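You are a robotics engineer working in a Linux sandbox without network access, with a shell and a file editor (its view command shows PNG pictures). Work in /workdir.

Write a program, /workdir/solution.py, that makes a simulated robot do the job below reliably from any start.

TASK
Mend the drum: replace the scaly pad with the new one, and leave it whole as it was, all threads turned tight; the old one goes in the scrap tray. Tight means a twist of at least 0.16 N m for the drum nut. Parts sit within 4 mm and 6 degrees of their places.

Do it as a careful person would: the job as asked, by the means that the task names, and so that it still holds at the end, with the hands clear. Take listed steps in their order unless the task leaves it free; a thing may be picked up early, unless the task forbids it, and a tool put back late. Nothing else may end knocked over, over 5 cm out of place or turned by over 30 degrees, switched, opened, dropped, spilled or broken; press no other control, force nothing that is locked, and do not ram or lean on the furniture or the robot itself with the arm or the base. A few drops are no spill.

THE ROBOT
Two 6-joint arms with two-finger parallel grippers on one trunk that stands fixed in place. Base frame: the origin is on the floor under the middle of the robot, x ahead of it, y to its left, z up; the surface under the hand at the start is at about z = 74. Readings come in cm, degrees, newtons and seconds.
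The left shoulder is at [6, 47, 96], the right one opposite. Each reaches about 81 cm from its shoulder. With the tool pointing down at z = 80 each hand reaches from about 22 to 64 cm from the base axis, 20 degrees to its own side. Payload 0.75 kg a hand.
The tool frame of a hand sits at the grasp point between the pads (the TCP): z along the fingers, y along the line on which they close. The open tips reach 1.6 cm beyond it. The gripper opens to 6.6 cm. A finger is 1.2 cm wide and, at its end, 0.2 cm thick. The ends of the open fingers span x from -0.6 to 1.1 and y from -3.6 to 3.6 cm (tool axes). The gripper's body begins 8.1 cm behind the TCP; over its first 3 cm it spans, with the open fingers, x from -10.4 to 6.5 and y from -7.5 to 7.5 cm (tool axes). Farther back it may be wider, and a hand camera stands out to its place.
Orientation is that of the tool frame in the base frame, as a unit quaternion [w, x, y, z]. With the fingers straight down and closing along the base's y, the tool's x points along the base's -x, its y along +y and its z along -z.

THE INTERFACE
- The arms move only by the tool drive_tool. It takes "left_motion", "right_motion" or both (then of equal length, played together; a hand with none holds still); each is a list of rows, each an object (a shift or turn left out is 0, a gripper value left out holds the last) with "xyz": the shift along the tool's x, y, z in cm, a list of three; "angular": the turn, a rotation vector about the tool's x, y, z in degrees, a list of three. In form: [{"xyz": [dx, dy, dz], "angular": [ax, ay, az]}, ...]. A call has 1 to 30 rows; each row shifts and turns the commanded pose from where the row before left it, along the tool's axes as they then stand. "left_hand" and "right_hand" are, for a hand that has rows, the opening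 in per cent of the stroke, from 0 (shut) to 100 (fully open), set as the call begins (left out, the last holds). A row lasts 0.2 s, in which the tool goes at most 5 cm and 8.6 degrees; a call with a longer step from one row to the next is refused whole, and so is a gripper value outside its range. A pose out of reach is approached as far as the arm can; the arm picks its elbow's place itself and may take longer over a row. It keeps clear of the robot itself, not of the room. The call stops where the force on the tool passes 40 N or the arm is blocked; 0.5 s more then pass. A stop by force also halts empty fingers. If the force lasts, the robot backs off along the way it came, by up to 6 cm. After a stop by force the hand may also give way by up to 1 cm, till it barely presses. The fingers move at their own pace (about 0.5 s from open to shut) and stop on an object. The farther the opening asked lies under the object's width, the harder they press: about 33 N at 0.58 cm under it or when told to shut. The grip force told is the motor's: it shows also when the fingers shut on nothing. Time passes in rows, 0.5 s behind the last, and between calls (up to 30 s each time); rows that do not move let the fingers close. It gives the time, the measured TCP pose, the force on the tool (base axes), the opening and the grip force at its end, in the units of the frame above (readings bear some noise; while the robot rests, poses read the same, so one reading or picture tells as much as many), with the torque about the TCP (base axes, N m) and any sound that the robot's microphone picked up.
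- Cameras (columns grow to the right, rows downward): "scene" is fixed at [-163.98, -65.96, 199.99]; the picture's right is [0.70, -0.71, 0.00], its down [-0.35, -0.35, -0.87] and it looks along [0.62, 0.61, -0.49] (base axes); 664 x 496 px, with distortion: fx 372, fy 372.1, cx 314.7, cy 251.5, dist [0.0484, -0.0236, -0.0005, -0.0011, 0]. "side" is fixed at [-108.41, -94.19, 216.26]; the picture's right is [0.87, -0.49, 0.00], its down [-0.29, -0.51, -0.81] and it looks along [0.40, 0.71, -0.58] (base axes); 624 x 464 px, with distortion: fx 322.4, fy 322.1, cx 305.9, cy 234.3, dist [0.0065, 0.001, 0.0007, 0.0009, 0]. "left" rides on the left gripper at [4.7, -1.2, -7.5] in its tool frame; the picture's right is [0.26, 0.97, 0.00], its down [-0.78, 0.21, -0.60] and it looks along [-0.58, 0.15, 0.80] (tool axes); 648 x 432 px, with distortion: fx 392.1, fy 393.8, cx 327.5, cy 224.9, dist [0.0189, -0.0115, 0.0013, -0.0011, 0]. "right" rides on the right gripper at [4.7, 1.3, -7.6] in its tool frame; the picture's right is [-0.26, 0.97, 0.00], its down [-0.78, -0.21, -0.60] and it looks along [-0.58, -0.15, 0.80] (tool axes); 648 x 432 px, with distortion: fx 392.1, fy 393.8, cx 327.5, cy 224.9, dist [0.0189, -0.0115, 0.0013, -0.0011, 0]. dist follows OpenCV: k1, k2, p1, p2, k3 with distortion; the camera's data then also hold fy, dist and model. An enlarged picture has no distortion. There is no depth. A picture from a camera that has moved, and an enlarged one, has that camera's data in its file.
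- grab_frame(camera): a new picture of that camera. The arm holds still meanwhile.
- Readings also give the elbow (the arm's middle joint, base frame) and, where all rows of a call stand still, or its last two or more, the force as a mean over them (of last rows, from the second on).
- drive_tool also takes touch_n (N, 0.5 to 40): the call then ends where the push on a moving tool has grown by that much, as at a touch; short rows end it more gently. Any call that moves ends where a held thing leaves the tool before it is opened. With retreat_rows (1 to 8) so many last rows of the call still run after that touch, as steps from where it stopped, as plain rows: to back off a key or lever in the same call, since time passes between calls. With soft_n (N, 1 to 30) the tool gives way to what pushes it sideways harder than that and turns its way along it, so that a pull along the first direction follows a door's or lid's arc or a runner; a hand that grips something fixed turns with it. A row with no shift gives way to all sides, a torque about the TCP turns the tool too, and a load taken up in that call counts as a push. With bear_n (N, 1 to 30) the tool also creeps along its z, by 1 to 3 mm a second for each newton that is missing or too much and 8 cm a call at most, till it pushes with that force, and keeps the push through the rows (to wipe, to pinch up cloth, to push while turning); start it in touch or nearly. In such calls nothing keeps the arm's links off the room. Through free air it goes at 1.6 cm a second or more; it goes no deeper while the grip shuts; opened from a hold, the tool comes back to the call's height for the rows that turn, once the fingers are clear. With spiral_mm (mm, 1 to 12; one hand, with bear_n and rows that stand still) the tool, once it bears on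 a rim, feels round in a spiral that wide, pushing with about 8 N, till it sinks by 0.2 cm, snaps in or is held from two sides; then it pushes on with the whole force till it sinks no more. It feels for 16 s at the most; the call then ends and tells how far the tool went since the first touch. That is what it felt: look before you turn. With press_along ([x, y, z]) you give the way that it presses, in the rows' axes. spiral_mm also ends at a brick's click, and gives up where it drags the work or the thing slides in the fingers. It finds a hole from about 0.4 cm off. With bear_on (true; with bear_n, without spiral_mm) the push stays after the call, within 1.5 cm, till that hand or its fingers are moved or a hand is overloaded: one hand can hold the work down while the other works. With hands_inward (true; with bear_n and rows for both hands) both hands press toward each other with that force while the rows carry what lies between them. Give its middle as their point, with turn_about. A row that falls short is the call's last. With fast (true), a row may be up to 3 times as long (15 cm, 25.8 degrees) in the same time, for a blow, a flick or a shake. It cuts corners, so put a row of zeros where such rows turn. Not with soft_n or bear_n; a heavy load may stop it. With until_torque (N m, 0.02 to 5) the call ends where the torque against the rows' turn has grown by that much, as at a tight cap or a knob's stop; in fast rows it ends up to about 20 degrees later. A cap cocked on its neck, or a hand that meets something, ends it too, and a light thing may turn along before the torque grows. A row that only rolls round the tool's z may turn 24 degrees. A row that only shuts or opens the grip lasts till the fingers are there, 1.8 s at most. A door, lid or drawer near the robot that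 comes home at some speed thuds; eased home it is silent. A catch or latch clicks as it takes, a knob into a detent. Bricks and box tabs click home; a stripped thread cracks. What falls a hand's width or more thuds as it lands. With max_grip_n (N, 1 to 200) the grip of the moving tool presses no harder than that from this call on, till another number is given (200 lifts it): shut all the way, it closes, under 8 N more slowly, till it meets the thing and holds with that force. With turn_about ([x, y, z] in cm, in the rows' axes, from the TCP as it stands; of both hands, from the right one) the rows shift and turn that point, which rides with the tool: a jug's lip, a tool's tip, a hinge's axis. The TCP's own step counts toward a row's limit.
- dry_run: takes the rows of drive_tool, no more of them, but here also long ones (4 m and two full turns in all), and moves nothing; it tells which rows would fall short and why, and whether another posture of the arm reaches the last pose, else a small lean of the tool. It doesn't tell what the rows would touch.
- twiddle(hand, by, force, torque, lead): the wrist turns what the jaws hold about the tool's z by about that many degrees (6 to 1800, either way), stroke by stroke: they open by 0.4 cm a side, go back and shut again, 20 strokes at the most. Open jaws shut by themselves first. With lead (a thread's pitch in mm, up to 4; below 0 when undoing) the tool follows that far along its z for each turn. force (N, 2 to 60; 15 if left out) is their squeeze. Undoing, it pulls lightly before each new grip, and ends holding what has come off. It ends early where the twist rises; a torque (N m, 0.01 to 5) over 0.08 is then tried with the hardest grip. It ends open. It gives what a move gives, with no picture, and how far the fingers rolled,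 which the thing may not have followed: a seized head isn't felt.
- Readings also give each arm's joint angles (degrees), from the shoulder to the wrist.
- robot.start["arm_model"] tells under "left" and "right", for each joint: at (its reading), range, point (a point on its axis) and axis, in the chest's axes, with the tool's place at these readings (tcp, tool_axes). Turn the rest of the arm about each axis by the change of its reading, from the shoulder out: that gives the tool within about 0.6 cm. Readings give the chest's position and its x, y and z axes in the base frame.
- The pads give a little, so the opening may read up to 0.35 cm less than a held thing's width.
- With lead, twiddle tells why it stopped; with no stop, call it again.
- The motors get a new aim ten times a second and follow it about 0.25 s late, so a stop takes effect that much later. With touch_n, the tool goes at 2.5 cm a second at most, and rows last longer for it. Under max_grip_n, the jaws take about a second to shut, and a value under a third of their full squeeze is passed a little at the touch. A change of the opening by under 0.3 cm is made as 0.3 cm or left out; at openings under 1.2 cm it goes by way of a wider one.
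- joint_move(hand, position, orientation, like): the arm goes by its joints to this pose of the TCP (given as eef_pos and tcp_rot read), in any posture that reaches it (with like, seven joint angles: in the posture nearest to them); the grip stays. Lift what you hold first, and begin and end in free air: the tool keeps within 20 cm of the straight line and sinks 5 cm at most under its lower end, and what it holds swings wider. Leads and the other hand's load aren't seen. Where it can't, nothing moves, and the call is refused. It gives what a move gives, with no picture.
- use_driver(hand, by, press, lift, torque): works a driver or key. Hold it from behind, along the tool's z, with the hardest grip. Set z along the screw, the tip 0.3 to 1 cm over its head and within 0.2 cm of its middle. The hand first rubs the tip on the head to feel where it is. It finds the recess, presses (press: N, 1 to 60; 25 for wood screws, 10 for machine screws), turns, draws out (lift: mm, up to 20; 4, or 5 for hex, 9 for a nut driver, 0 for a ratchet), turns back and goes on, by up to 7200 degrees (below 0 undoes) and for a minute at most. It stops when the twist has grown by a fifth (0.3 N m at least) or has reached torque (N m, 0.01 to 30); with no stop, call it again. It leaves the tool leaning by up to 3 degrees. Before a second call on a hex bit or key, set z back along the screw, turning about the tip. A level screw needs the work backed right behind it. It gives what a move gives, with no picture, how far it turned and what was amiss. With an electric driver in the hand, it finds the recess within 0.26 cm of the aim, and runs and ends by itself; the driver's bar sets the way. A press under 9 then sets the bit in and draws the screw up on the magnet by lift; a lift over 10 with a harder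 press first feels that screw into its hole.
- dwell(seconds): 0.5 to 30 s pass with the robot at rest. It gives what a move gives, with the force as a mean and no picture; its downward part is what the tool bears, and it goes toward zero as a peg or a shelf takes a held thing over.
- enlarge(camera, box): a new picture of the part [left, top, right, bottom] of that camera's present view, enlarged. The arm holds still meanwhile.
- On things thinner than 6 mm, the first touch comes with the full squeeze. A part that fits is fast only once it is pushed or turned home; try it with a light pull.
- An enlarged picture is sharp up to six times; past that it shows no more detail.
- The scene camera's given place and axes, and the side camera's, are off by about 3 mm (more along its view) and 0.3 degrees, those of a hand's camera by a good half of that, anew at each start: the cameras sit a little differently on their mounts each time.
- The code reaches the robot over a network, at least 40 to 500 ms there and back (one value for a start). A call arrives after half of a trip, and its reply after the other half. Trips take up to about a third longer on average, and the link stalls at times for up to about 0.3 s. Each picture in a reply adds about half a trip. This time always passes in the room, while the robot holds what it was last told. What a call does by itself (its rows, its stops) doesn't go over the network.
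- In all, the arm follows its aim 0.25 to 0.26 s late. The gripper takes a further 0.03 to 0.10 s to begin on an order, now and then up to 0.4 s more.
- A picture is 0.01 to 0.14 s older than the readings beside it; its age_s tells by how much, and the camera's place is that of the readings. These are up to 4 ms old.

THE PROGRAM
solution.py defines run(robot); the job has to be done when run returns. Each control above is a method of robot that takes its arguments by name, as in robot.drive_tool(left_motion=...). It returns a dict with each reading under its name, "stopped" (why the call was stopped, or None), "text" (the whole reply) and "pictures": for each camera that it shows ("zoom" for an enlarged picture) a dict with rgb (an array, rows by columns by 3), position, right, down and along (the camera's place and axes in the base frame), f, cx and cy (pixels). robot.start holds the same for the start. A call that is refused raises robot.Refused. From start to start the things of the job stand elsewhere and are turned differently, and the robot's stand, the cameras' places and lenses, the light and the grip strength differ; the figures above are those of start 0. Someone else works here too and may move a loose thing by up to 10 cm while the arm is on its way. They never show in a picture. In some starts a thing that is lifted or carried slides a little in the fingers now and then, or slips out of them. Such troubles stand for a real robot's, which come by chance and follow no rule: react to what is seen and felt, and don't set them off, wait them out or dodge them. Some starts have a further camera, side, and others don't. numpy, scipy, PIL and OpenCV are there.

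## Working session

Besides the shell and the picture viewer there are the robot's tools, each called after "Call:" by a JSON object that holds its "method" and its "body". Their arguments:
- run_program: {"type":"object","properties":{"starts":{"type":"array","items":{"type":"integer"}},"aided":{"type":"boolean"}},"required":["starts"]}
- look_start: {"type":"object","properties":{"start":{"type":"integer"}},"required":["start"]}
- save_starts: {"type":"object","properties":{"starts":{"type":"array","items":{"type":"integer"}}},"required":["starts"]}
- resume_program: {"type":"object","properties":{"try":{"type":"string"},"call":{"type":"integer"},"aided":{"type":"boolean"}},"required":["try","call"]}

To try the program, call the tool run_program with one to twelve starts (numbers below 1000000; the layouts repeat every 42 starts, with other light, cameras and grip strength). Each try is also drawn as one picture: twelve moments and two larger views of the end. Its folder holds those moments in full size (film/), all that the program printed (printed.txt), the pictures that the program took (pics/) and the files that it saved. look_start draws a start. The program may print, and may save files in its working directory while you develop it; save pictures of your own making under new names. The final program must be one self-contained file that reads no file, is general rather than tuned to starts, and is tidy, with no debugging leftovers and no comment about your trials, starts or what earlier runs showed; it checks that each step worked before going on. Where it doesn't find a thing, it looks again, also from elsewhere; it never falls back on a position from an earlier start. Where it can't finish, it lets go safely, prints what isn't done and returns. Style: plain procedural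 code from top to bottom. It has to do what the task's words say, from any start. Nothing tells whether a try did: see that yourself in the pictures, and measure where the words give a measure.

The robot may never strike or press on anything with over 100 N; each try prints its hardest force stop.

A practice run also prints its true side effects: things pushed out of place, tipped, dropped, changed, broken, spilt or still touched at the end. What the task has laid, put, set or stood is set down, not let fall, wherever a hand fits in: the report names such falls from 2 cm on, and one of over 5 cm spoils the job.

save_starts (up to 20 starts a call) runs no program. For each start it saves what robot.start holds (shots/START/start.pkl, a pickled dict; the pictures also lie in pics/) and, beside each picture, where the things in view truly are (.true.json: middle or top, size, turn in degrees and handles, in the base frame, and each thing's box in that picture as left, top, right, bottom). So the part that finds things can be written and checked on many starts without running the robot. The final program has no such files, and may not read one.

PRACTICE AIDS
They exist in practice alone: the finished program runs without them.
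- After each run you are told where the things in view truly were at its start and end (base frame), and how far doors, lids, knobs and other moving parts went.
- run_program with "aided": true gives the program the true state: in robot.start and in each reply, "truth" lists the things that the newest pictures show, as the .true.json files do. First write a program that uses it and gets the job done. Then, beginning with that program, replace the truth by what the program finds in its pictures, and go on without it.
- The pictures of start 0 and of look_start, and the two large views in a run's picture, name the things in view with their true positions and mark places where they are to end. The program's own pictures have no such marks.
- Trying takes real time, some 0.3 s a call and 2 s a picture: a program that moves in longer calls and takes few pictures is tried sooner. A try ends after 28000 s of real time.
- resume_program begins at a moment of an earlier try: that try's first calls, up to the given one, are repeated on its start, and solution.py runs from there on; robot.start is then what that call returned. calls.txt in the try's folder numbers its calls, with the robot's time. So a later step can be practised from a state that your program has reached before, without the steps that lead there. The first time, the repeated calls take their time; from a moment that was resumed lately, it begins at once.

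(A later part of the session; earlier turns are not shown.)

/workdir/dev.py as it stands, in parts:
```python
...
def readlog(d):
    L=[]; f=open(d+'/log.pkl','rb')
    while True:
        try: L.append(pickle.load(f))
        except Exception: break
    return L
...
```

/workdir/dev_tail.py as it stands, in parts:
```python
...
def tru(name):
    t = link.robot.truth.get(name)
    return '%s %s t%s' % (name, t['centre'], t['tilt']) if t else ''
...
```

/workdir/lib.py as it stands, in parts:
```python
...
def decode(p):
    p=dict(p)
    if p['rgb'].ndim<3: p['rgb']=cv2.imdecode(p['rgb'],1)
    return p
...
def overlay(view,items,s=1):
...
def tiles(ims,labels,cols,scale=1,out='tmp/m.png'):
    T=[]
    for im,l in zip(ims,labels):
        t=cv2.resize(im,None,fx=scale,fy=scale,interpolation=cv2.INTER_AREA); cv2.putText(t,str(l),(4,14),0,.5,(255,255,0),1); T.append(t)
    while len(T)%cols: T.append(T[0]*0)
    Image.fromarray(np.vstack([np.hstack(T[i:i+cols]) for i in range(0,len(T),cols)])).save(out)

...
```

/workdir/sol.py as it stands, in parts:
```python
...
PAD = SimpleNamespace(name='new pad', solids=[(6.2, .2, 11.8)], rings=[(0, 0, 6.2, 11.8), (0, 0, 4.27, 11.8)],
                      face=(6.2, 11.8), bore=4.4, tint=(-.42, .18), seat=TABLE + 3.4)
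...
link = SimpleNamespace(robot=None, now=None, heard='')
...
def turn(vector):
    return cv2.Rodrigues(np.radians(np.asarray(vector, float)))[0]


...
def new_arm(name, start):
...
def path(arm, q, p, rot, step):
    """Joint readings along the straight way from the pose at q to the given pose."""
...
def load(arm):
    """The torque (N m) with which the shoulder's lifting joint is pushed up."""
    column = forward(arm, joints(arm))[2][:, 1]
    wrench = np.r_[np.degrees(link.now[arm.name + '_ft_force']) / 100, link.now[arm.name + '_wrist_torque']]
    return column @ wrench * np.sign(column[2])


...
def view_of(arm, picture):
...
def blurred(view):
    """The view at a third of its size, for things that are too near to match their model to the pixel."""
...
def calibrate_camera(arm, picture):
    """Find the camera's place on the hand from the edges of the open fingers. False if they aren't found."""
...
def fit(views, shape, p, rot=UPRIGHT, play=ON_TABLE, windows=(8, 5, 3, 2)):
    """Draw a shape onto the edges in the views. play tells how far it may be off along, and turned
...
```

```bash
cd /workdir; cat > tmp/swing.py <<'E'
import sys, glob, pickle, numpy as np
from scipy.spatial.transform import Rotation
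np.set_printoptions(precision=2, suppress=True)
def recs(d):
    f=open(d+'/log.pkl','rb')
    while True:
        try: yield pickle.load(f)
        except EOFError: return
def tp(r):
    w,x,y,z=r['left_tcp_rot']; return np.array(r['left_eef_pos']),Rotation.from_quat([x,y,z,w]).as_matrix()
for run in sys.argv[1:]:
  for d in sorted(glob.glob('runs/%s_start*'%run)):
    T={}; st=0; out=[]
    for n,name,k,r in recs(d):
        for t in r.get('truth') or []: T[t['name']]=t
        if 'fit_pad' not in r['where'] or name!='drive_tool': continue
        p,R=tp(r); t=T['new pad']; c=np.array(t['centre'])
        fwd=R[:,2]*[1,1,0]; fwd/=np.linalg.norm(fwd); side=np.cross([0,0,1],fwd); rel=np.array([(c-p)@fwd,(c-p)@side,(c-p)[2]])
        if st==0 and 'pinch_pad' in r['where'] and 'grip' not in r['where']: rel0=rel
        if st==0 and 'pinch_pad' in r['where'] and 'grip' in r['where']:
            st=1; pitch=np.degrees(np.arccos(-R[2,2])); out.append('pitch %.0f rel0 %s grip %s op %.2f'%(pitch,rel0,rel-rel0,r['left_opening']))
        elif st==1 and c[2]>100: st=2; out.append('up %s t%d g%.1f'%(rel-rel0,t['tilt'],r['left_grip_force']))
        elif st==2 and c[2]<96.5: st=3; out.append('down %s t%d off %s'%(rel-rel0,t['tilt'],(c-T['drum cage']['centre'])[:2])); 
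        elif st==3 and ('grip' in r['where']): out.append('end z %.1f'%c[2]); break
    print(d[5:].replace('_start','/'),' | '.join(out))
E
python3 tmp/swing.py 046 049 042
```

```text
046/26 pitch 28 rel0 [ 0.28 -4.69 -5.83] grip [-0.04 -0.19  0.13] op 1.88 | up [-0.32 -0.12 -0.41] t4 g1.5 | down [-0.39 -0.09 -0.48] t5 off [0.1 0.5] | end z 83.4
046/33 pitch 38 rel0 [ 0.44 -5.32 -6.14] grip [ 0.04 -0.17  0.06] op 1.89 | up [ 0.57  0.67 -0.58] t9 g1.2 | down [ 0.81  0.2  -0.41] t10 off [1.1 0. ] | end z 83.4
046/35 pitch 29 rel0 [ 0.31 -5.53 -5.79] grip [0.   0.12 0.17] op 1.82 | up [-0.22  0.21 -0.24] t0 g0.6 | down [-0.37  0.92 -0.53] t1 off [0.1 0. ] | end z 83.4
046/39 pitch 31 rel0 [ 0.57 -6.03 -6.53] grip [0.05 0.23 0.23] op 1.87 | up [ 0.23  0.88 -0.05] t2 g0.9 | down [0.29 0.28 0.04] t3 off [-0.2  0.2] | end z 83.4
046/43 pitch 38 rel0 [ 0.38 -4.92 -6.02] grip [-0.2   0.09  0.02] op 1.78 | up [-0.37 -0.23  0.03] t1 g1.2 | down [-0.2  -0.1  -0.04] t2 off [0.3 0.1] | end z 83.4
046/44 pitch 38 rel0 [ 0.26 -4.45 -6.15] grip [-0.   -0.04  0.07] op 1.87 | up [ 0.05 -0.56 -0.06] t3 g1.1 | down [ 0.06 -0.02 -0.22] t3 off [0.6 0. ] | end z 83.4
046/45 pitch 30 rel0 [ 0.3  -5.48 -6.14] grip [ 0.01 -0.    0.01] op 1.82 | up [ 0.14  0.31 -0.05] t2 g1.6 | down [0.35 0.15 0.04] t3 off [ 0.1 -0.1] | end z 83.4
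046/46 pitch 30 rel0 [ 0.18 -4.99 -5.92] grip [-0.01 -0.02  0.01] op 1.79 | up [-0.2  -0.2   0.02] t1 g1.1 | down [-0.21 -0.22  0.01] t1 off [0.  0.3] | end z 83.4
046/47 pitch 30 rel0 [-0.16 -4.52 -6.03] grip [-0.02 -0.24  0.07] op 1.76 | up [-0.52 -0.41  0.04] t0 g1.4 | down [-0.25  0.06 -0.37] t1 off [0.1 0.1] | end z 83.4
046/48 pitch 30 rel0 [ 0.41 -5.54 -6.19] grip [-0.1   0.27  0.18] op 1.80 | up [0.08 0.22 0.2 ] t1 g2.0 | down [0.04 0.21 0.04] t1 off [0.3 0.2] | end z 83.4
046/49 pitch 31 rel0 [-0.09 -5.09 -6.69] grip [-0.11  0.1   0.1 ] op 1.74 | up [-0.02  0.17 -0.17] t0 g0.5 | down [ 0.29  0.5  -0.07] t1 off [ 0.2 -0.1] | end z 83.4
046/50 pitch 29 rel0 [ 0.21 -5.   -6.01] grip [-0.07  0.11  0.16] op 1.74 | up [-0.15 -0.    0.03] t0 g1.3 | down [-0.3   0.06 -0.18] t1 off [0.1 0.2] | end z 83.4
049/55 pitch 29 rel0 [ 0.4  -5.38 -6.03] grip [0.11 0.11 0.13] op 1.85 | up [0.31 0.22 0.17] t2 g0.9 | down [ 0.37 -0.26  0.21] t3 off [0.4 0.1] | end z 83.4
049/56 pitch 31 rel0 [ 0.07 -5.51 -6.2 ] grip [ 0.21  0.08 -0.01] op 1.71 | up [ 0.26  0.4  -0.05] t1 g1.3 | down [0.29 0.23 0.07] t1 off [0.  0.3] | end z 83.4
049/57 pitch 39 rel0 [ 0.36 -5.22 -6.18] grip [-0.07 -0.06  0.05] op 1.85 | up [0.17 0.12 0.  ] t2 g1.1 | down [ 0.11  0.05 -0.11] t3 off [0.4 0. ] | end z 83.4
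049/58 pitch 30 rel0 [ 0.25 -5.72 -6.41] grip [-0.03  0.18  0.09] op 1.77 | up [ 0.26  0.88 -0.35] t4 g1.1 | down [ 0.24  0.67 -0.34] t4 off [0.3 0.2] | end z 83.4
049/59 pitch 43 rel0 [ 0.18 -4.14 -5.62] grip [-0.25 -0.02  0.16] op 1.96 | up [ 0.76 -0.3  -0.01] t10 g1.4 | down [ 0.74 -0.13 -0.41] t11 off [ 1.2 -0.2] | end z 91.4
049/60 pitch 32 rel0 [ 0.26 -5.23 -6.52] grip [-0.18 -0.2  -0.06] op 1.76 | up [ 0.15  0.35 -0.19] t0 g1.0 | down [ 0.2   0.47 -0.07] t0 off [-0.1  0.2] | end z 83.4
049/61 pitch 30 rel0 [ 0.5  -5.75 -6.22] grip [ 0.03  0.08 -0.03] op 1.85 | up [ 0.24  0.6  -0.01] t0 g0.8 | down [0.29 0.28 0.05] t1 off [0.1 0. ] | end z 83.4
049/62 pitch 44 rel0 [ 0.36 -4.61 -5.94] grip [-0.22 -0.11  0.24] op 1.93 | up [ 0.9   0.05 -0.34] t12 g2.2 | down [ 0.93  0.27 -0.53] t12 off [ 1.3 -0.6] | end z 92.8
049/63 pitch 31 rel0 [ 0.61 -5.87 -6.44] grip [-0.   -0.06  0.2 ] op 1.87 | up [0.14 0.75 0.11] t1 g2.2 | down [0.57 0.32 0.37] t3 off [0.1 0. ] | end z 83.4
049/64 pitch 39 rel0 [ 0.24 -5.19 -6.12] grip [-0.18  0.1  -0.04] op 1.88 | up [0.71 0.17 0.12] t4 g1.6 | down [ 0.65 -0.36  0.23] t4 off [ 0.5 -0.2] | end z 83.4
049/65 pitch 27 rel0 [ 0.48 -4.17 -5.49] grip [-0.22 -0.07  0.1 ] op 1.75 | up [-1.02 -1.12  0.09] t1 g1.3 | down [-1.32  0.28 -0.72] t1 off [-0.1  0. ] | end z 83.4
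049/66 pitch 30 rel0 [ 0.68 -5.8  -6.38] grip [0.02 0.09 0.12] op 1.82 | up [ 0.74  0.62 -0.01] t2 g1.3 | down [ 0.84 -0.03  0.19] t2 off [ 0.2 -0.1] | end z 83.4
042/142 pitch 30 rel0 [ 0.36 -5.61 -6.54] grip [-0.05  0.15  0.14] op 1.69 | up [0.22 0.44 0.01] t1 g0.9 | down [0.3  0.22 0.13] t0 off [0.1 0.2] | end z 83.4
042/143 pitch 40 rel0 [ 0.39 -4.07 -5.66] grip [-0.28 -0.19  0.09] op 1.92 | up [ 0.48 -0.55  0.08] t6 g0.9 | down [ 0.29 -0.56 -0.38] t7 off [ 0.8 -0.2] | end z 83.4
042/144 pitch 31 rel0 [ 0.01 -5.28 -6.5 ] grip [-0.04 -0.16  0.17] op 1.77 | up [ 0.24  0.44 -0.11] t2 g2.4 | down [ 0.38  0.62 -0.1 ] t2 off [0.2 0.2] | end z 83.4
042/145 pitch 30 rel0 [ 0.19 -5.62 -6.35] grip [ 0.02 -0.01  0.02] op 1.88 | up [ 1.06  0.91 -0.59] t9 g1.7 | down [ 1.09  0.88 -0.92] t10 off [1.  0.4] | end z 83.4
042/146 pitch 42 rel0 [ 0.15 -4.79 -6.14] grip [0.05 0.01 0.12] op 1.90 | up [ 0.42 -0.05 -0.07] t5 g0.6 | down [ 0.48  0.18 -0.3 ] t5 off [0.6 0. ] | end z 83.4
042/33 pitch 35 rel0 [ 0.71 -5.46 -6.02] grip [0.01 0.01 0.05] op 1.92 | up [-0.03  0.03  0.1 ] t1 g1.9 | down [-0.03 -0.43  0.27] t1 off [0.1 0.1] | end z 83.4
042/34 pitch 31 rel0 [ 0.4  -5.48 -6.26] grip [-0.   -0.12  0.01] op 1.86 | up [ 0.19  0.28 -0.11] t1 g2.1 | down [0.41 0.13 0.1 ] t2 off [0.5 0.1] | end z 83.4
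042/35 pitch 29 rel0 [ 0.38 -5.59 -6.09] grip [0.01 0.06 0.26] op 1.82 | up [ 0.15  0.67 -1.06] t5 g1.9 | down [-5.77  2.63 -0.1 ] t45 off [-1.6  6. ]
042/36 pitch 29 rel0 [ 0.05 -4.98 -6.02] grip [0.13 0.03 0.14] op 1.88 | up [ 0.38 -0.15  0.05] t2 g0.6 | down [ 0.    0.17 -0.19] t2 off [ 0.3 -0.1] | end z 83.4
042/37 pitch 30 rel0 [ 0.52 -5.23 -6.17] grip [-0.16 -0.15  0.01] op 1.78 | up [-0.16  0.01 -0.01] t0 g0.9 | down [-0.19 -0.22  0.08] t0 off [-0.1  0.3] | end z 83.4
042/38 pitch 35 rel0 [ 0.29 -5.1  -5.92] grip [-0.19 -0.    0.22] op 1.78 | up [-0.2   0.11  0.02] t2 g1.8 | down [-0.1   0.04  0.18] t2 off [0.2 0.2] | end z 83.4
042/39 pitch 31 rel0 [ 0.4  -6.08 -6.31] grip [0.34 0.2  0.18] op 1.85 | up [ 0.31  0.79 -0.1 ] t3 g0.9 | down [ 0.43  0.41 -0.11] t4 off [0.1 0.5] | end z 83.4
```

```bash
cd /workdir; cat > tmp/inhand.py <<'E'
import sys; sys.path.insert(0,'.')
from lib import *
S=[]
for d in sorted(glob.glob('runs/04[56]_start*')):
    L=readlog(d); A=None; T={}; last=None
    for n,name,k,r in L:
        if 'left_eef_pos' in r: last=r
        for t in r.get('truth') or []: T[t['name']]=t
        if name=='grab_frame' and 'slip_on' in r['where']:
            S.append((d[5:]+':%d'%n,L[0][3]['arm_model'],L[0][3]['chest position'],{k:v for k,v in last.items() if k!='pictures'},r['pictures']['left'],r['arms']['left'],dict(T),L[0][3]['pictures']['left'],{k:v for k,v in L[0][3].items() if k!='pictures'}))
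pickle.dump(S,open('tmp/inhand.pkl','wb')); print(len(S))
E
python3 tmp/inhand.py
cat > tmp/ih2.py <<'E'
import sys; sys.path.insert(0,'.')
from lib import *
S=pickle.load(open('tmp/inhand.pkl','rb')); ims=[]; labs=[]
for lab,model,chest,now,pic,a,T,pic0,start in S:
    link.now=start; arm=new_arm('left',start); calibrate_camera(arm,decode(pic0)); arm.eye=a['eye']; arm.offset=a['offset']; arm.drum=a['drum']
    link.now=now; view=view_of(arm,decode(pic)); h=a['holds']
    foot,axes=view.tcp+view.rot@h['p'],view.rot@h['rot']
    small=blurred(view); fits=[]
    for swing in range(-15,16,5):
        R=turn(swing*view.rot[:,1]); piv=view.tcp+view.rot@[0,0,1]
        fits.append(fit([small],PAD,piv+R@(foot-piv),R@axes,(2,.5,.7,3,10,10),(6,4,3,2)))
    f=max(fits,key=lambda f:f.merit)
    g=fit([view],PAD,f.p,f.rot,(2,.5,.7,3,10,10),(6,4,3,2))
    t=T['new pad']; tru=np.array(t['centre'])-T['drum cage']['centre']
    o=lambda f:'%s t%.1f s%.2f/%.2f'%((f.p+6*f.rot[:,2]-arm.drum)[:2]-tru[:2],np.degrees(np.arccos(f.rot[2,2])),f.support,f.seen)
    print(lab,'true t',t['tilt'],'| nominal',(foot+6*axes[:,2]-arm.drum)[:2]-tru[:2],'|',o(f),'|',o(g))
    ims.append(overlay(view,[(PAD,f)])); labs.append(lab)
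tiles(ims[:9],labs,3,.6)
E
python3 tmp/ih2.py
```

```text
15
045_start33:427 true t 4 | nominal [-0.61  0.31] | [ 0.27 -0.63] t6.5 s0.77/0.17 | [ 0.54 -0.8 ] t7.3 s0.69/0.18
045_start37:410 true t 5 | nominal [-0.31 -0.07] | [ 0.57 -0.52] t9.1 s0.81/0.16 | [ 0.58 -0.49] t10.1 s0.66/0.17
045_start38:408 true t 2 | nominal [-0.13 -0.24] | [ 0.12 -0.66] t3.1 s0.84/0.17 | [ 0.34 -0.79] t3.4 s0.60/0.19
046_start26:321 true t 6 | nominal [-0.02 -0.29] | [ 0.52 -0.31] t6.3 s0.89/0.17 | [ 0.56 -0.31] t7.0 s0.76/0.18
046_start33:333 true t 9 | nominal [-0.96 -0.09] | [-0.67 -0.15] t5.9 s0.66/0.16 | [-0.49 -0.27] t6.4 s0.54/0.16
046_start35:330 true t 2 | nominal [ 0.15 -0.18] | [ 0.58 -0.6 ] t4.2 s0.85/0.19 | [ 0.76 -0.68] t4.5 s0.64/0.20
046_start39:338 true t 3 | nominal [ 0.23 -0.1 ] | [ 0.99 -0.7 ] t2.6 s0.81/0.18 | [ 1.04 -0.73] t2.5 s0.61/0.19
046_start43:324 true t 2 | nominal [-0.12 -0.18] | [ 0.3  -0.63] t2.6 s0.72/0.17 | [ 0.31 -0.61] t2.6 s0.67/0.17
046_start44:320 true t 2 | nominal [-0.24  0.1 ] | [ 0.39 -0.6 ] t4.1 s0.75/0.17 | [ 0.45 -0.63] t4.4 s0.69/0.19
046_start45:331 true t 3 | nominal [-0.2  0.1] | [ 0.38 -0.37] t6.2 s0.87/0.14 | [ 0.47 -0.37] t7.6 s0.72/0.16
046_start46:318 true t 2 | nominal [ 0.04 -0.17] | [ 0.46 -0.49] t1.7 s0.87/0.15 | [ 0.82 -0.68] t2.5 s0.72/0.18
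046_start47:372 true t 0 | nominal [-0.07 -0.26] | [ 0.45 -0.79] t3.8 s0.94/0.14 | [ 0.52 -0.81] t3.9 s0.88/0.16
046_start48:332 true t 0 | nominal [-0.09 -0.09] | [ 0.38 -0.74] t4.2 s0.94/0.15 | [ 0.73 -0.96] t4.7 s0.72/0.16
046_start49:572 true t 1 | nominal [-0.05 -0.03] | [ 0.58 -0.5 ] t4.2 s0.87/0.19 | [ 0.53 -0.43] t4.9 s0.59/0.19
046_start50:331 true t 2 | nominal [-0.15  0.07] | [ 0.59 -0.5 ] t4.8 s0.84/0.19 | [ 0.56 -0.47] t5.3 s0.73/0.19
```

View /workdir/tmp/m.png

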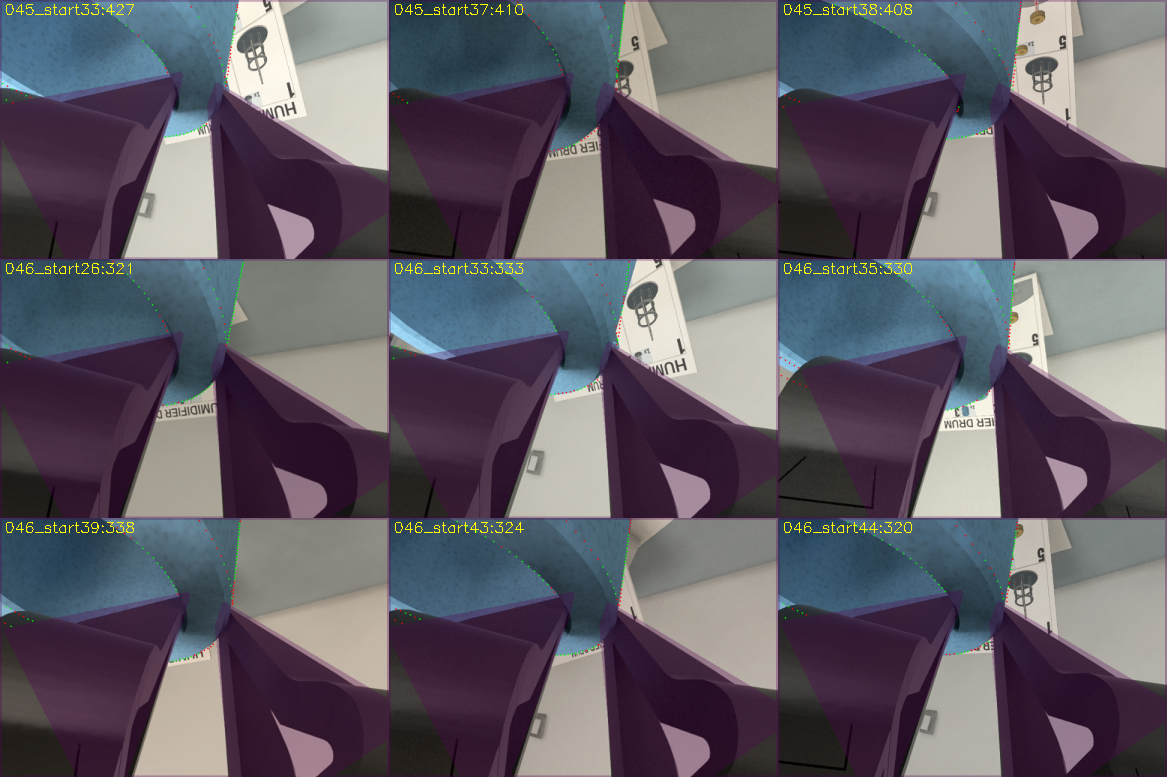

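```bash
cd /workdir && wc -l src/*.py && cat src/i_pads.py
```

```text
   91 src/a_head.py
  276 src/b_arm.py
  321 src/c_eye.py
   74 src/d_calib.py
   82 src/e_survey.py
  222 src/f_parts.py
  155 src/g_fallen.py
  163 src/h_fasten.py
  247 src/i_pads.py
  135 src/j_job.py
 1766 total


# ---------------------------------------------------------------- finding the pads

def stencil(view, pad):
    """The view with nothing left in it but what has the pad's colour and, for the scaly pad, its mottling."""
    alike = np.linalg.norm(tint(cv2.medianBlur(np.uint8(view.image), 9).astype(np.float32)) - pad.tint, axis=2) < .21
    if pad is OLD_PAD:
        shade = np.log(view.image.mean(2) + 4)
        flecks = cv2.GaussianBlur(shade, (0, 0), 1.5) - cv2.GaussianBlur(shade, (0, 0), 3)
        alike &= cv2.blur(np.float32(np.abs(flecks) > .0055), (13, 13)) > .42
    solid = cv2.morphologyEx(cv2.medianBlur(np.uint8(255 * alike), 11), cv2.MORPH_CLOSE, np.ones((9, 9)))
    solid = cv2.morphologyEx(solid, cv2.MORPH_OPEN, cv2.getStructuringElement(cv2.MORPH_ELLIPSE, (19, 19)))
    return SimpleNamespace(**dict(vars(view), image=np.dstack([cv2.GaussianBlur(np.float32(solid), (0, 0), 2)] * 3), grain=4))


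def overlap(mask, found):
    """The share of a fitted pad's outside that lies on the stencil, less the share of a band round it that does."""
    rims = np.vstack([circle(0, 0, PAD.face[0], z, 32)[0] for z in (0, 12)])
    inside, hollow = np.zeros((2,) + mask.covered.shape, np.uint8)
    for image, points in ((inside, rims), (hollow, circle(0, 0, PAD.bore, 12, 32)[0])):
        pixels = np.clip(project(mask, found.p + points @ found.rot.T), -5000, 5000)
        cv2.fillConvexPoly(image, cv2.convexHull(pixels.astype(np.int32)), 1)
    on, free = mask.image[..., 0] / 255, mask.covered == 0
    wall, band = free & (inside > hollow), free & (cv2.dilate(inside, np.ones((31, 31))) > inside)
    return (on * wall).sum() / max(wall.sum(), 1) - (on * band).sum() / max(band.sum(), 1)


def guess_poses(view, mask):
    """Feet and axes of pads, at all slants, that are drawn onto the largest patch of the stencil."""
    filled = cv2.GaussianBlur(mask.image[..., 0] * (view.covered == 0), (0, 0), 40)
    ray = view.axes @ np.r_[(cv2.minMaxLoc(filled)[3] - view.centre) / view.focal, 1]
    slants = [(BOARD + 7, yaw, tilt) for tilt, step in ((0, 360), (25, 60), (55, 40), (85, 30)) for yaw in range(0, 360, step)]
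    slants += [(CAGE_TOP + 4, yaw, tilt) for _, yaw, tilt in slants[:7]]
    hull, poses = SimpleNamespace(solids=PAD.solids, rings=[]), []
    for z, yaw, tilt in slants:
        rot = turn(tilt * heading(yaw))
        middle = view.eye + ray * (z - view.eye[2]) / ray[2]
        rough = fit([mask], hull, middle - 6 * rot[:, 2], rot, (4, 4, .1, .3, .3, .3), (50, 36, 24))
        rough = fit([mask], hull, rough.p, rough.rot, (4, 4, 2, 5, 5, 5), (20, 14, 8))
        poses.append((rough.p, rough.rot))
    return poses


def fit_slanted(view, mask, foot, rot):
    """Fit a pad with its top toward the camera. Ends that are seen edge-on match any line, and don't count."""
    if rot[:, 2] @ (view.eye - foot - 6 * rot[:, 2]) < 0:
        foot, rot = foot + 12 * rot[:, 2], rot @ turn([180, 0, 0])
    found = fit([view], PAD, foot, rot, COCKED, (12, 9, 6, 4, 3, 2, 2))
    ray = view.eye - found.p - 12 * found.rot[:, 2]
    found.overlap = overlap(mask, found) * (abs(found.rot[:, 2] @ ray) > .08 * np.linalg.norm(ray))
    found.merit = found.support + found.overlap
    return found


def locate_pad(view, pad):
    """Find a pad where it is expected, else at whatever place and slant. None if it isn't seen."""
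    mask = stencil(view, pad)
    fits = [fit([view], pad, pad.place + shift, pad.axes, ON_DRUM, (12, 9, 6, 4, 3, 2)) for shift in ROUND_ABOUT[:12]]
    best = max(fits, key=lambda found: found.merit)
    if best.support > GOOD and best.seen > .8 and overlap(mask, best) > .3:
        return best
    if np.count_nonzero(mask.image[..., 0] > 128) < 3000:
        return None
    fits = [fit_slanted(view, mask, *start) for start in [(best.p, best.rot)] + guess_poses(view, mask)]
    for shift, tip in np.random.default_rng(0).normal(size=(90, 2, 3)):
        fits.sort(key=lambda found: -found.merit)
        near = fits[int(tip[2] ** 2)]
        rot = turn(7 * tip) @ near.rot
        fits.append(fit_slanted(view, mask, near.p + 12 * (near.rot - rot)[:, 2] + .8 * shift, rot))
    best = max(fits, key=lambda found: found.merit)
    return best if best.support > .62 and best.overlap > .5 and best.seen > .6 else None


def find_pad(arm, pad):
    """Search ever farther round the place where a pad was last, from changing sides."""
    middle = pad.place + 6 * pad.axes[:, 2]
    for number, shift in enumerate(ROUND_ABOUT[[0, 0, 0, 3, 4, 1, 2, 8, 9, 10, 11, 12, 13]]):
        gaze = at_height(middle + 10 * shift, min(middle[2] + 6 * pad.axes[2, 2], CAGE_TOP + 3))
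        if in_reach(arm, gaze, 5):
            found = locate_pad(view_from(arm, gaze, 0, 36, (0, 40, -40)[number % 3]), pad)
            if found:
                return found
    raise Trouble('the %s was not found' % pad.name)


def see_pad(arm, pad):
    """Measure a pad's place and axes, till it is found where it was expected."""
    for _ in range(5):
        found = find_pad(arm, pad)
        axes = found.rot
        if axes[2, 2] < 0:
            found.p, axes = found.p + 12 * axes[:, 2], axes @ turn([180, 0, 0])
        axes = UPRIGHT if axes[2, 2] > .997 else axes
        moved = np.linalg.norm(found.p + 6 * axes[:, 2] - pad.place - 6 * pad.axes[:, 2])
        same_slant = abs(axes[:, 2] @ pad.axes[:, 2]) > .98
        pad.place, pad.axes, pad.missed = found.p, axes, pad.missed and moved < 1
        if moved < 2 and same_slant:
            return
    raise Trouble('the %s could not be measured' % pad.name)


# ---------------------------------------------------------------- moving the pads

def wall_grip(yaw, pitch, side):
    """From an upright pad's foot to the tool that pinches its wall on one side, and the tool's axes."""
    rot = pointing(yaw, pitch)
    wall = 5.15 * heading(yaw + 90 * side)
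    return at_height(wall - rot @ [.05, 0, .6], 10.45 + heading(abs(pitch)) @ [1.6, .9, 0]), rot


def usual_grip(arm):
    """The grip with which a pad gets on and off the cage, given as other_grip() gives one."""
    yaw = bearing(arm, arm.drum)
    for _ in range(3):
        yaw = bearing(arm, arm.drum + 5.15 * heading(yaw + 90 * arm.side))
    for pitch in range(30, 61, 3):
        offset, rot = wall_grip(yaw, pitch, arm.side)
        if stretch(arm, at_height(arm.drum, PAD_CARRY) + offset, rot) < 58.3:
            break
    return (offset, rot), rot, (offset, rot)


def other_grip(arm, pad):
    """A grip for a pad that is askew or astray, the tool's axes once the pad is upright, and the same grip
    turned for standing it at its home. The pad's place and axes are then those with the gripped end as its top."""
    ends = [(pad.place, pad.axes), (pad.place + 12 * pad.axes[:, 2], pad.axes @ turn([180, 0, 0]))]
    ways = [(foot, axes, yaw, pitch, side) for foot, axes in ends if axes[2, 2] > -.35
            for yaw in range(0, 360, 20) for pitch in (30, 45, 58, 0, -25, -42) for side in (1, -1)]
    ways.sort(key=lambda way: (way[1] @ pointing(*way[2:4]))[2, 2])
    for foot, axes, yaw, pitch, side in ways:
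        offset, rot = wall_grip(yaw, pitch, side)
        p, take, top = foot + axes @ offset, axes @ rot, PAD_CARRY + offset[2]
        before, after = p + 3 * axes[:, 2], at_height(p, top) if off_axle(arm, foot) < 6 else p + 7 * UP
        to_pad = [(before + 7 * UP, take), (before, take), (p, take), (after, take)]
        if take[2, 2] > -.4 or (p + HAND @ take.T)[:, 2].min() < BOARD + 4 or not can_go(arm, to_pad):
            continue
        for swing in (0, 45, -45, 90, -90):
            level, leave = wall_grip(bearing(arm, pad.home) + swing, pitch, side)
            for upright in (leave, pointing(bearing(arm, p), pitch)):
                route = to_pad + [(at_height(p, top), upright), (at_height(pad.home + level, top), leave), (pad.home + level, leave)]
                if min(clearance(arm, *step, pad) for step in route) > .8 and can_go(arm, route):
                    pad.place, pad.axes = foot, axes
                    return (offset, rot), upright, (level, leave)
    raise Trouble('the %s lies where it cannot be gripped' % pad.name)


def pinch_pad(arm, pad, usual, force):
    """Take a pad that has just been measured by its wall. False if it wasn't there to be taken."""
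    (offset, rot), upright, level = usual_grip(arm) if usual else other_grip(arm, pad)
    p, rot, axis = pad.place + pad.axes @ offset, pad.axes @ rot, pad.axes[:, 2]
    if usual:
        go_over(arm, p + 3 * axis, rot, opening=3.3)
    else:
        reach(arm, p + 3 * axis + 7 * UP, rot)
        reach(arm, p + 3 * axis, rot, opening=4.5)
    settle(arm, p + 2.6 * axis, rot, .2, .5, 3)
    if off_axle(arm, pad.place) > 6 and not pad.missed:
        pad.missed = fit([blurred(look(arm))], pad, pad.place, pad.axes, ON_TABLE, (6, 4, 3, 2)).support < .7
        if pad.missed:
            return False
    reach(arm, p + .3 * axis, rot, 1.)
    settle(arm, p, rot, .1, .15, 6)
    p, rot = pose(arm)
    width = grip(arm, 0, force)
    arm.holds = SimpleNamespace(part=pad, p=rot.T @ (pad.place - p), rot=rot.T @ pad.axes, least=.5, upright=upright, level=level)
    if not 1 < width < 2.15:
        leave_pad(arm)
    return arm.holds is not None


def leave_pad(arm):
    ease(arm)
    (p, rot), pad = pose(arm), arm.holds.part
    pad.place, pad.axes, arm.holds = held_foot(arm), rot @ arm.holds.rot, None
    grip(arm, 3.3)
    reach(arm, p + 4 * pad.axes[:, 2] - 1.5 * rot[:, 2], rot, 1.)
    reach(arm, at_height(p + 4 * pad.axes[:, 2] - 4 * rot[:, 2], max(p[2] + 8, PIN_TOP + 4)), rot)


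def raise_pad(arm):
    """Lift the held pad straight up, off the cage if it is on it, then set it upright, higher than the axle."""
    (p, rot), foot = pose(arm), held_foot(arm)
    top, clear = at_height(p, PAD_CARRY + arm.holds.level[0][2]), p + 7 * UP
    if off_axle(arm, foot) < 6:
        sag = PAD.face[0] * np.linalg.norm((rot @ arm.holds.rot)[:2, 2])
        if not slide(arm, at_height(p, min(p[2] + max(3, CAGE_TOP + .7 + sag - foot[2]), top[2])), rot):
            raise Trouble('the %s is stuck' % arm.holds.part.name)
        clear = top
    reach(arm, clear, rot, 1.)
    reach(arm, top, arm.holds.upright, 1.5)


def stand_pad(arm):
    """Carry the raised pad to its home and stand it there."""
    pad, (offset, rot) = arm.holds.part, arm.holds.level
    reach(arm, at_height(pad.home, PAD_CARRY) + offset, rot, 2.)
    reach(arm, pad.home + offset + 4.5 * UP, rot, 2.)
    settle(arm, pad.home + offset + 1.2 * UP, rot, .3, .4, 4)
    pad.fallen = dive(arm, 2.5)
    leave_pad(arm)


def slip_on(arm):
    """Carry the raised pad to the cage and let it down to its seat."""
    offset, rot = arm.holds.level
    reach(arm, on_axle(arm, PAD_CARRY) + offset, rot, 2.)
    reach(arm, on_axle(arm, CAGE_TOP + 1.7) + offset, rot, 1.5)
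    settle(arm, on_axle(arm, CAGE_TOP + .7) + offset, rot, .1, .3, 8)
    if slide(arm, on_axle(arm, PAD.seat + .6) + offset, rot):
        dive(arm, 1.5)
    PAD.fallen = False
    leave_pad(arm)


def stands_at(pad, place, leeway):
    return pad.axes is UPRIGHT and np.linalg.norm(pad.place - place) < leeway and abs(pad.place[2] - place[2]) < 1.5


def scrap_pad(arm):
    """Stand the old pad in the scrap tray."""
    for _ in range(6):
        see_pad(arm, OLD_PAD)
        if OLD_PAD.home is not None and stands_at(OLD_PAD, OLD_PAD.home, 4.5) and not OLD_PAD.fallen:
            return
        find_tray(arm)
        usual = stands_at(OLD_PAD, on_axle(arm, PAD.seat), 2) or stands_at(OLD_PAD, OLD_PAD.home, 6)
        if pinch_pad(arm, OLD_PAD, usual, 10 if usual else 25):
            raise_pad(arm)
            stand_pad(arm)
    raise Trouble('the scaly pad does not get into the tray')


def fit_pad(arm):
    """Put the new pad on the cage. If it is found askew or astray, stand it down first for a fresh grip."""
    for _ in range(8):
        see_pad(arm, PAD)
        if stands_at(PAD, on_axle(arm, PAD.seat), .9) and not PAD.fallen:
            return
        ready = stands_at(PAD, PAD.home, 12) and off_axle(arm, PAD.place) > 12.5
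        if pinch_pad(arm, PAD, ready, 3 if ready else 25):
            raise_pad(arm)
            if ready:
                slip_on(arm)
            else:
                stand_pad(arm)
    raise Trouble('the new pad does not go onto the cage')
```

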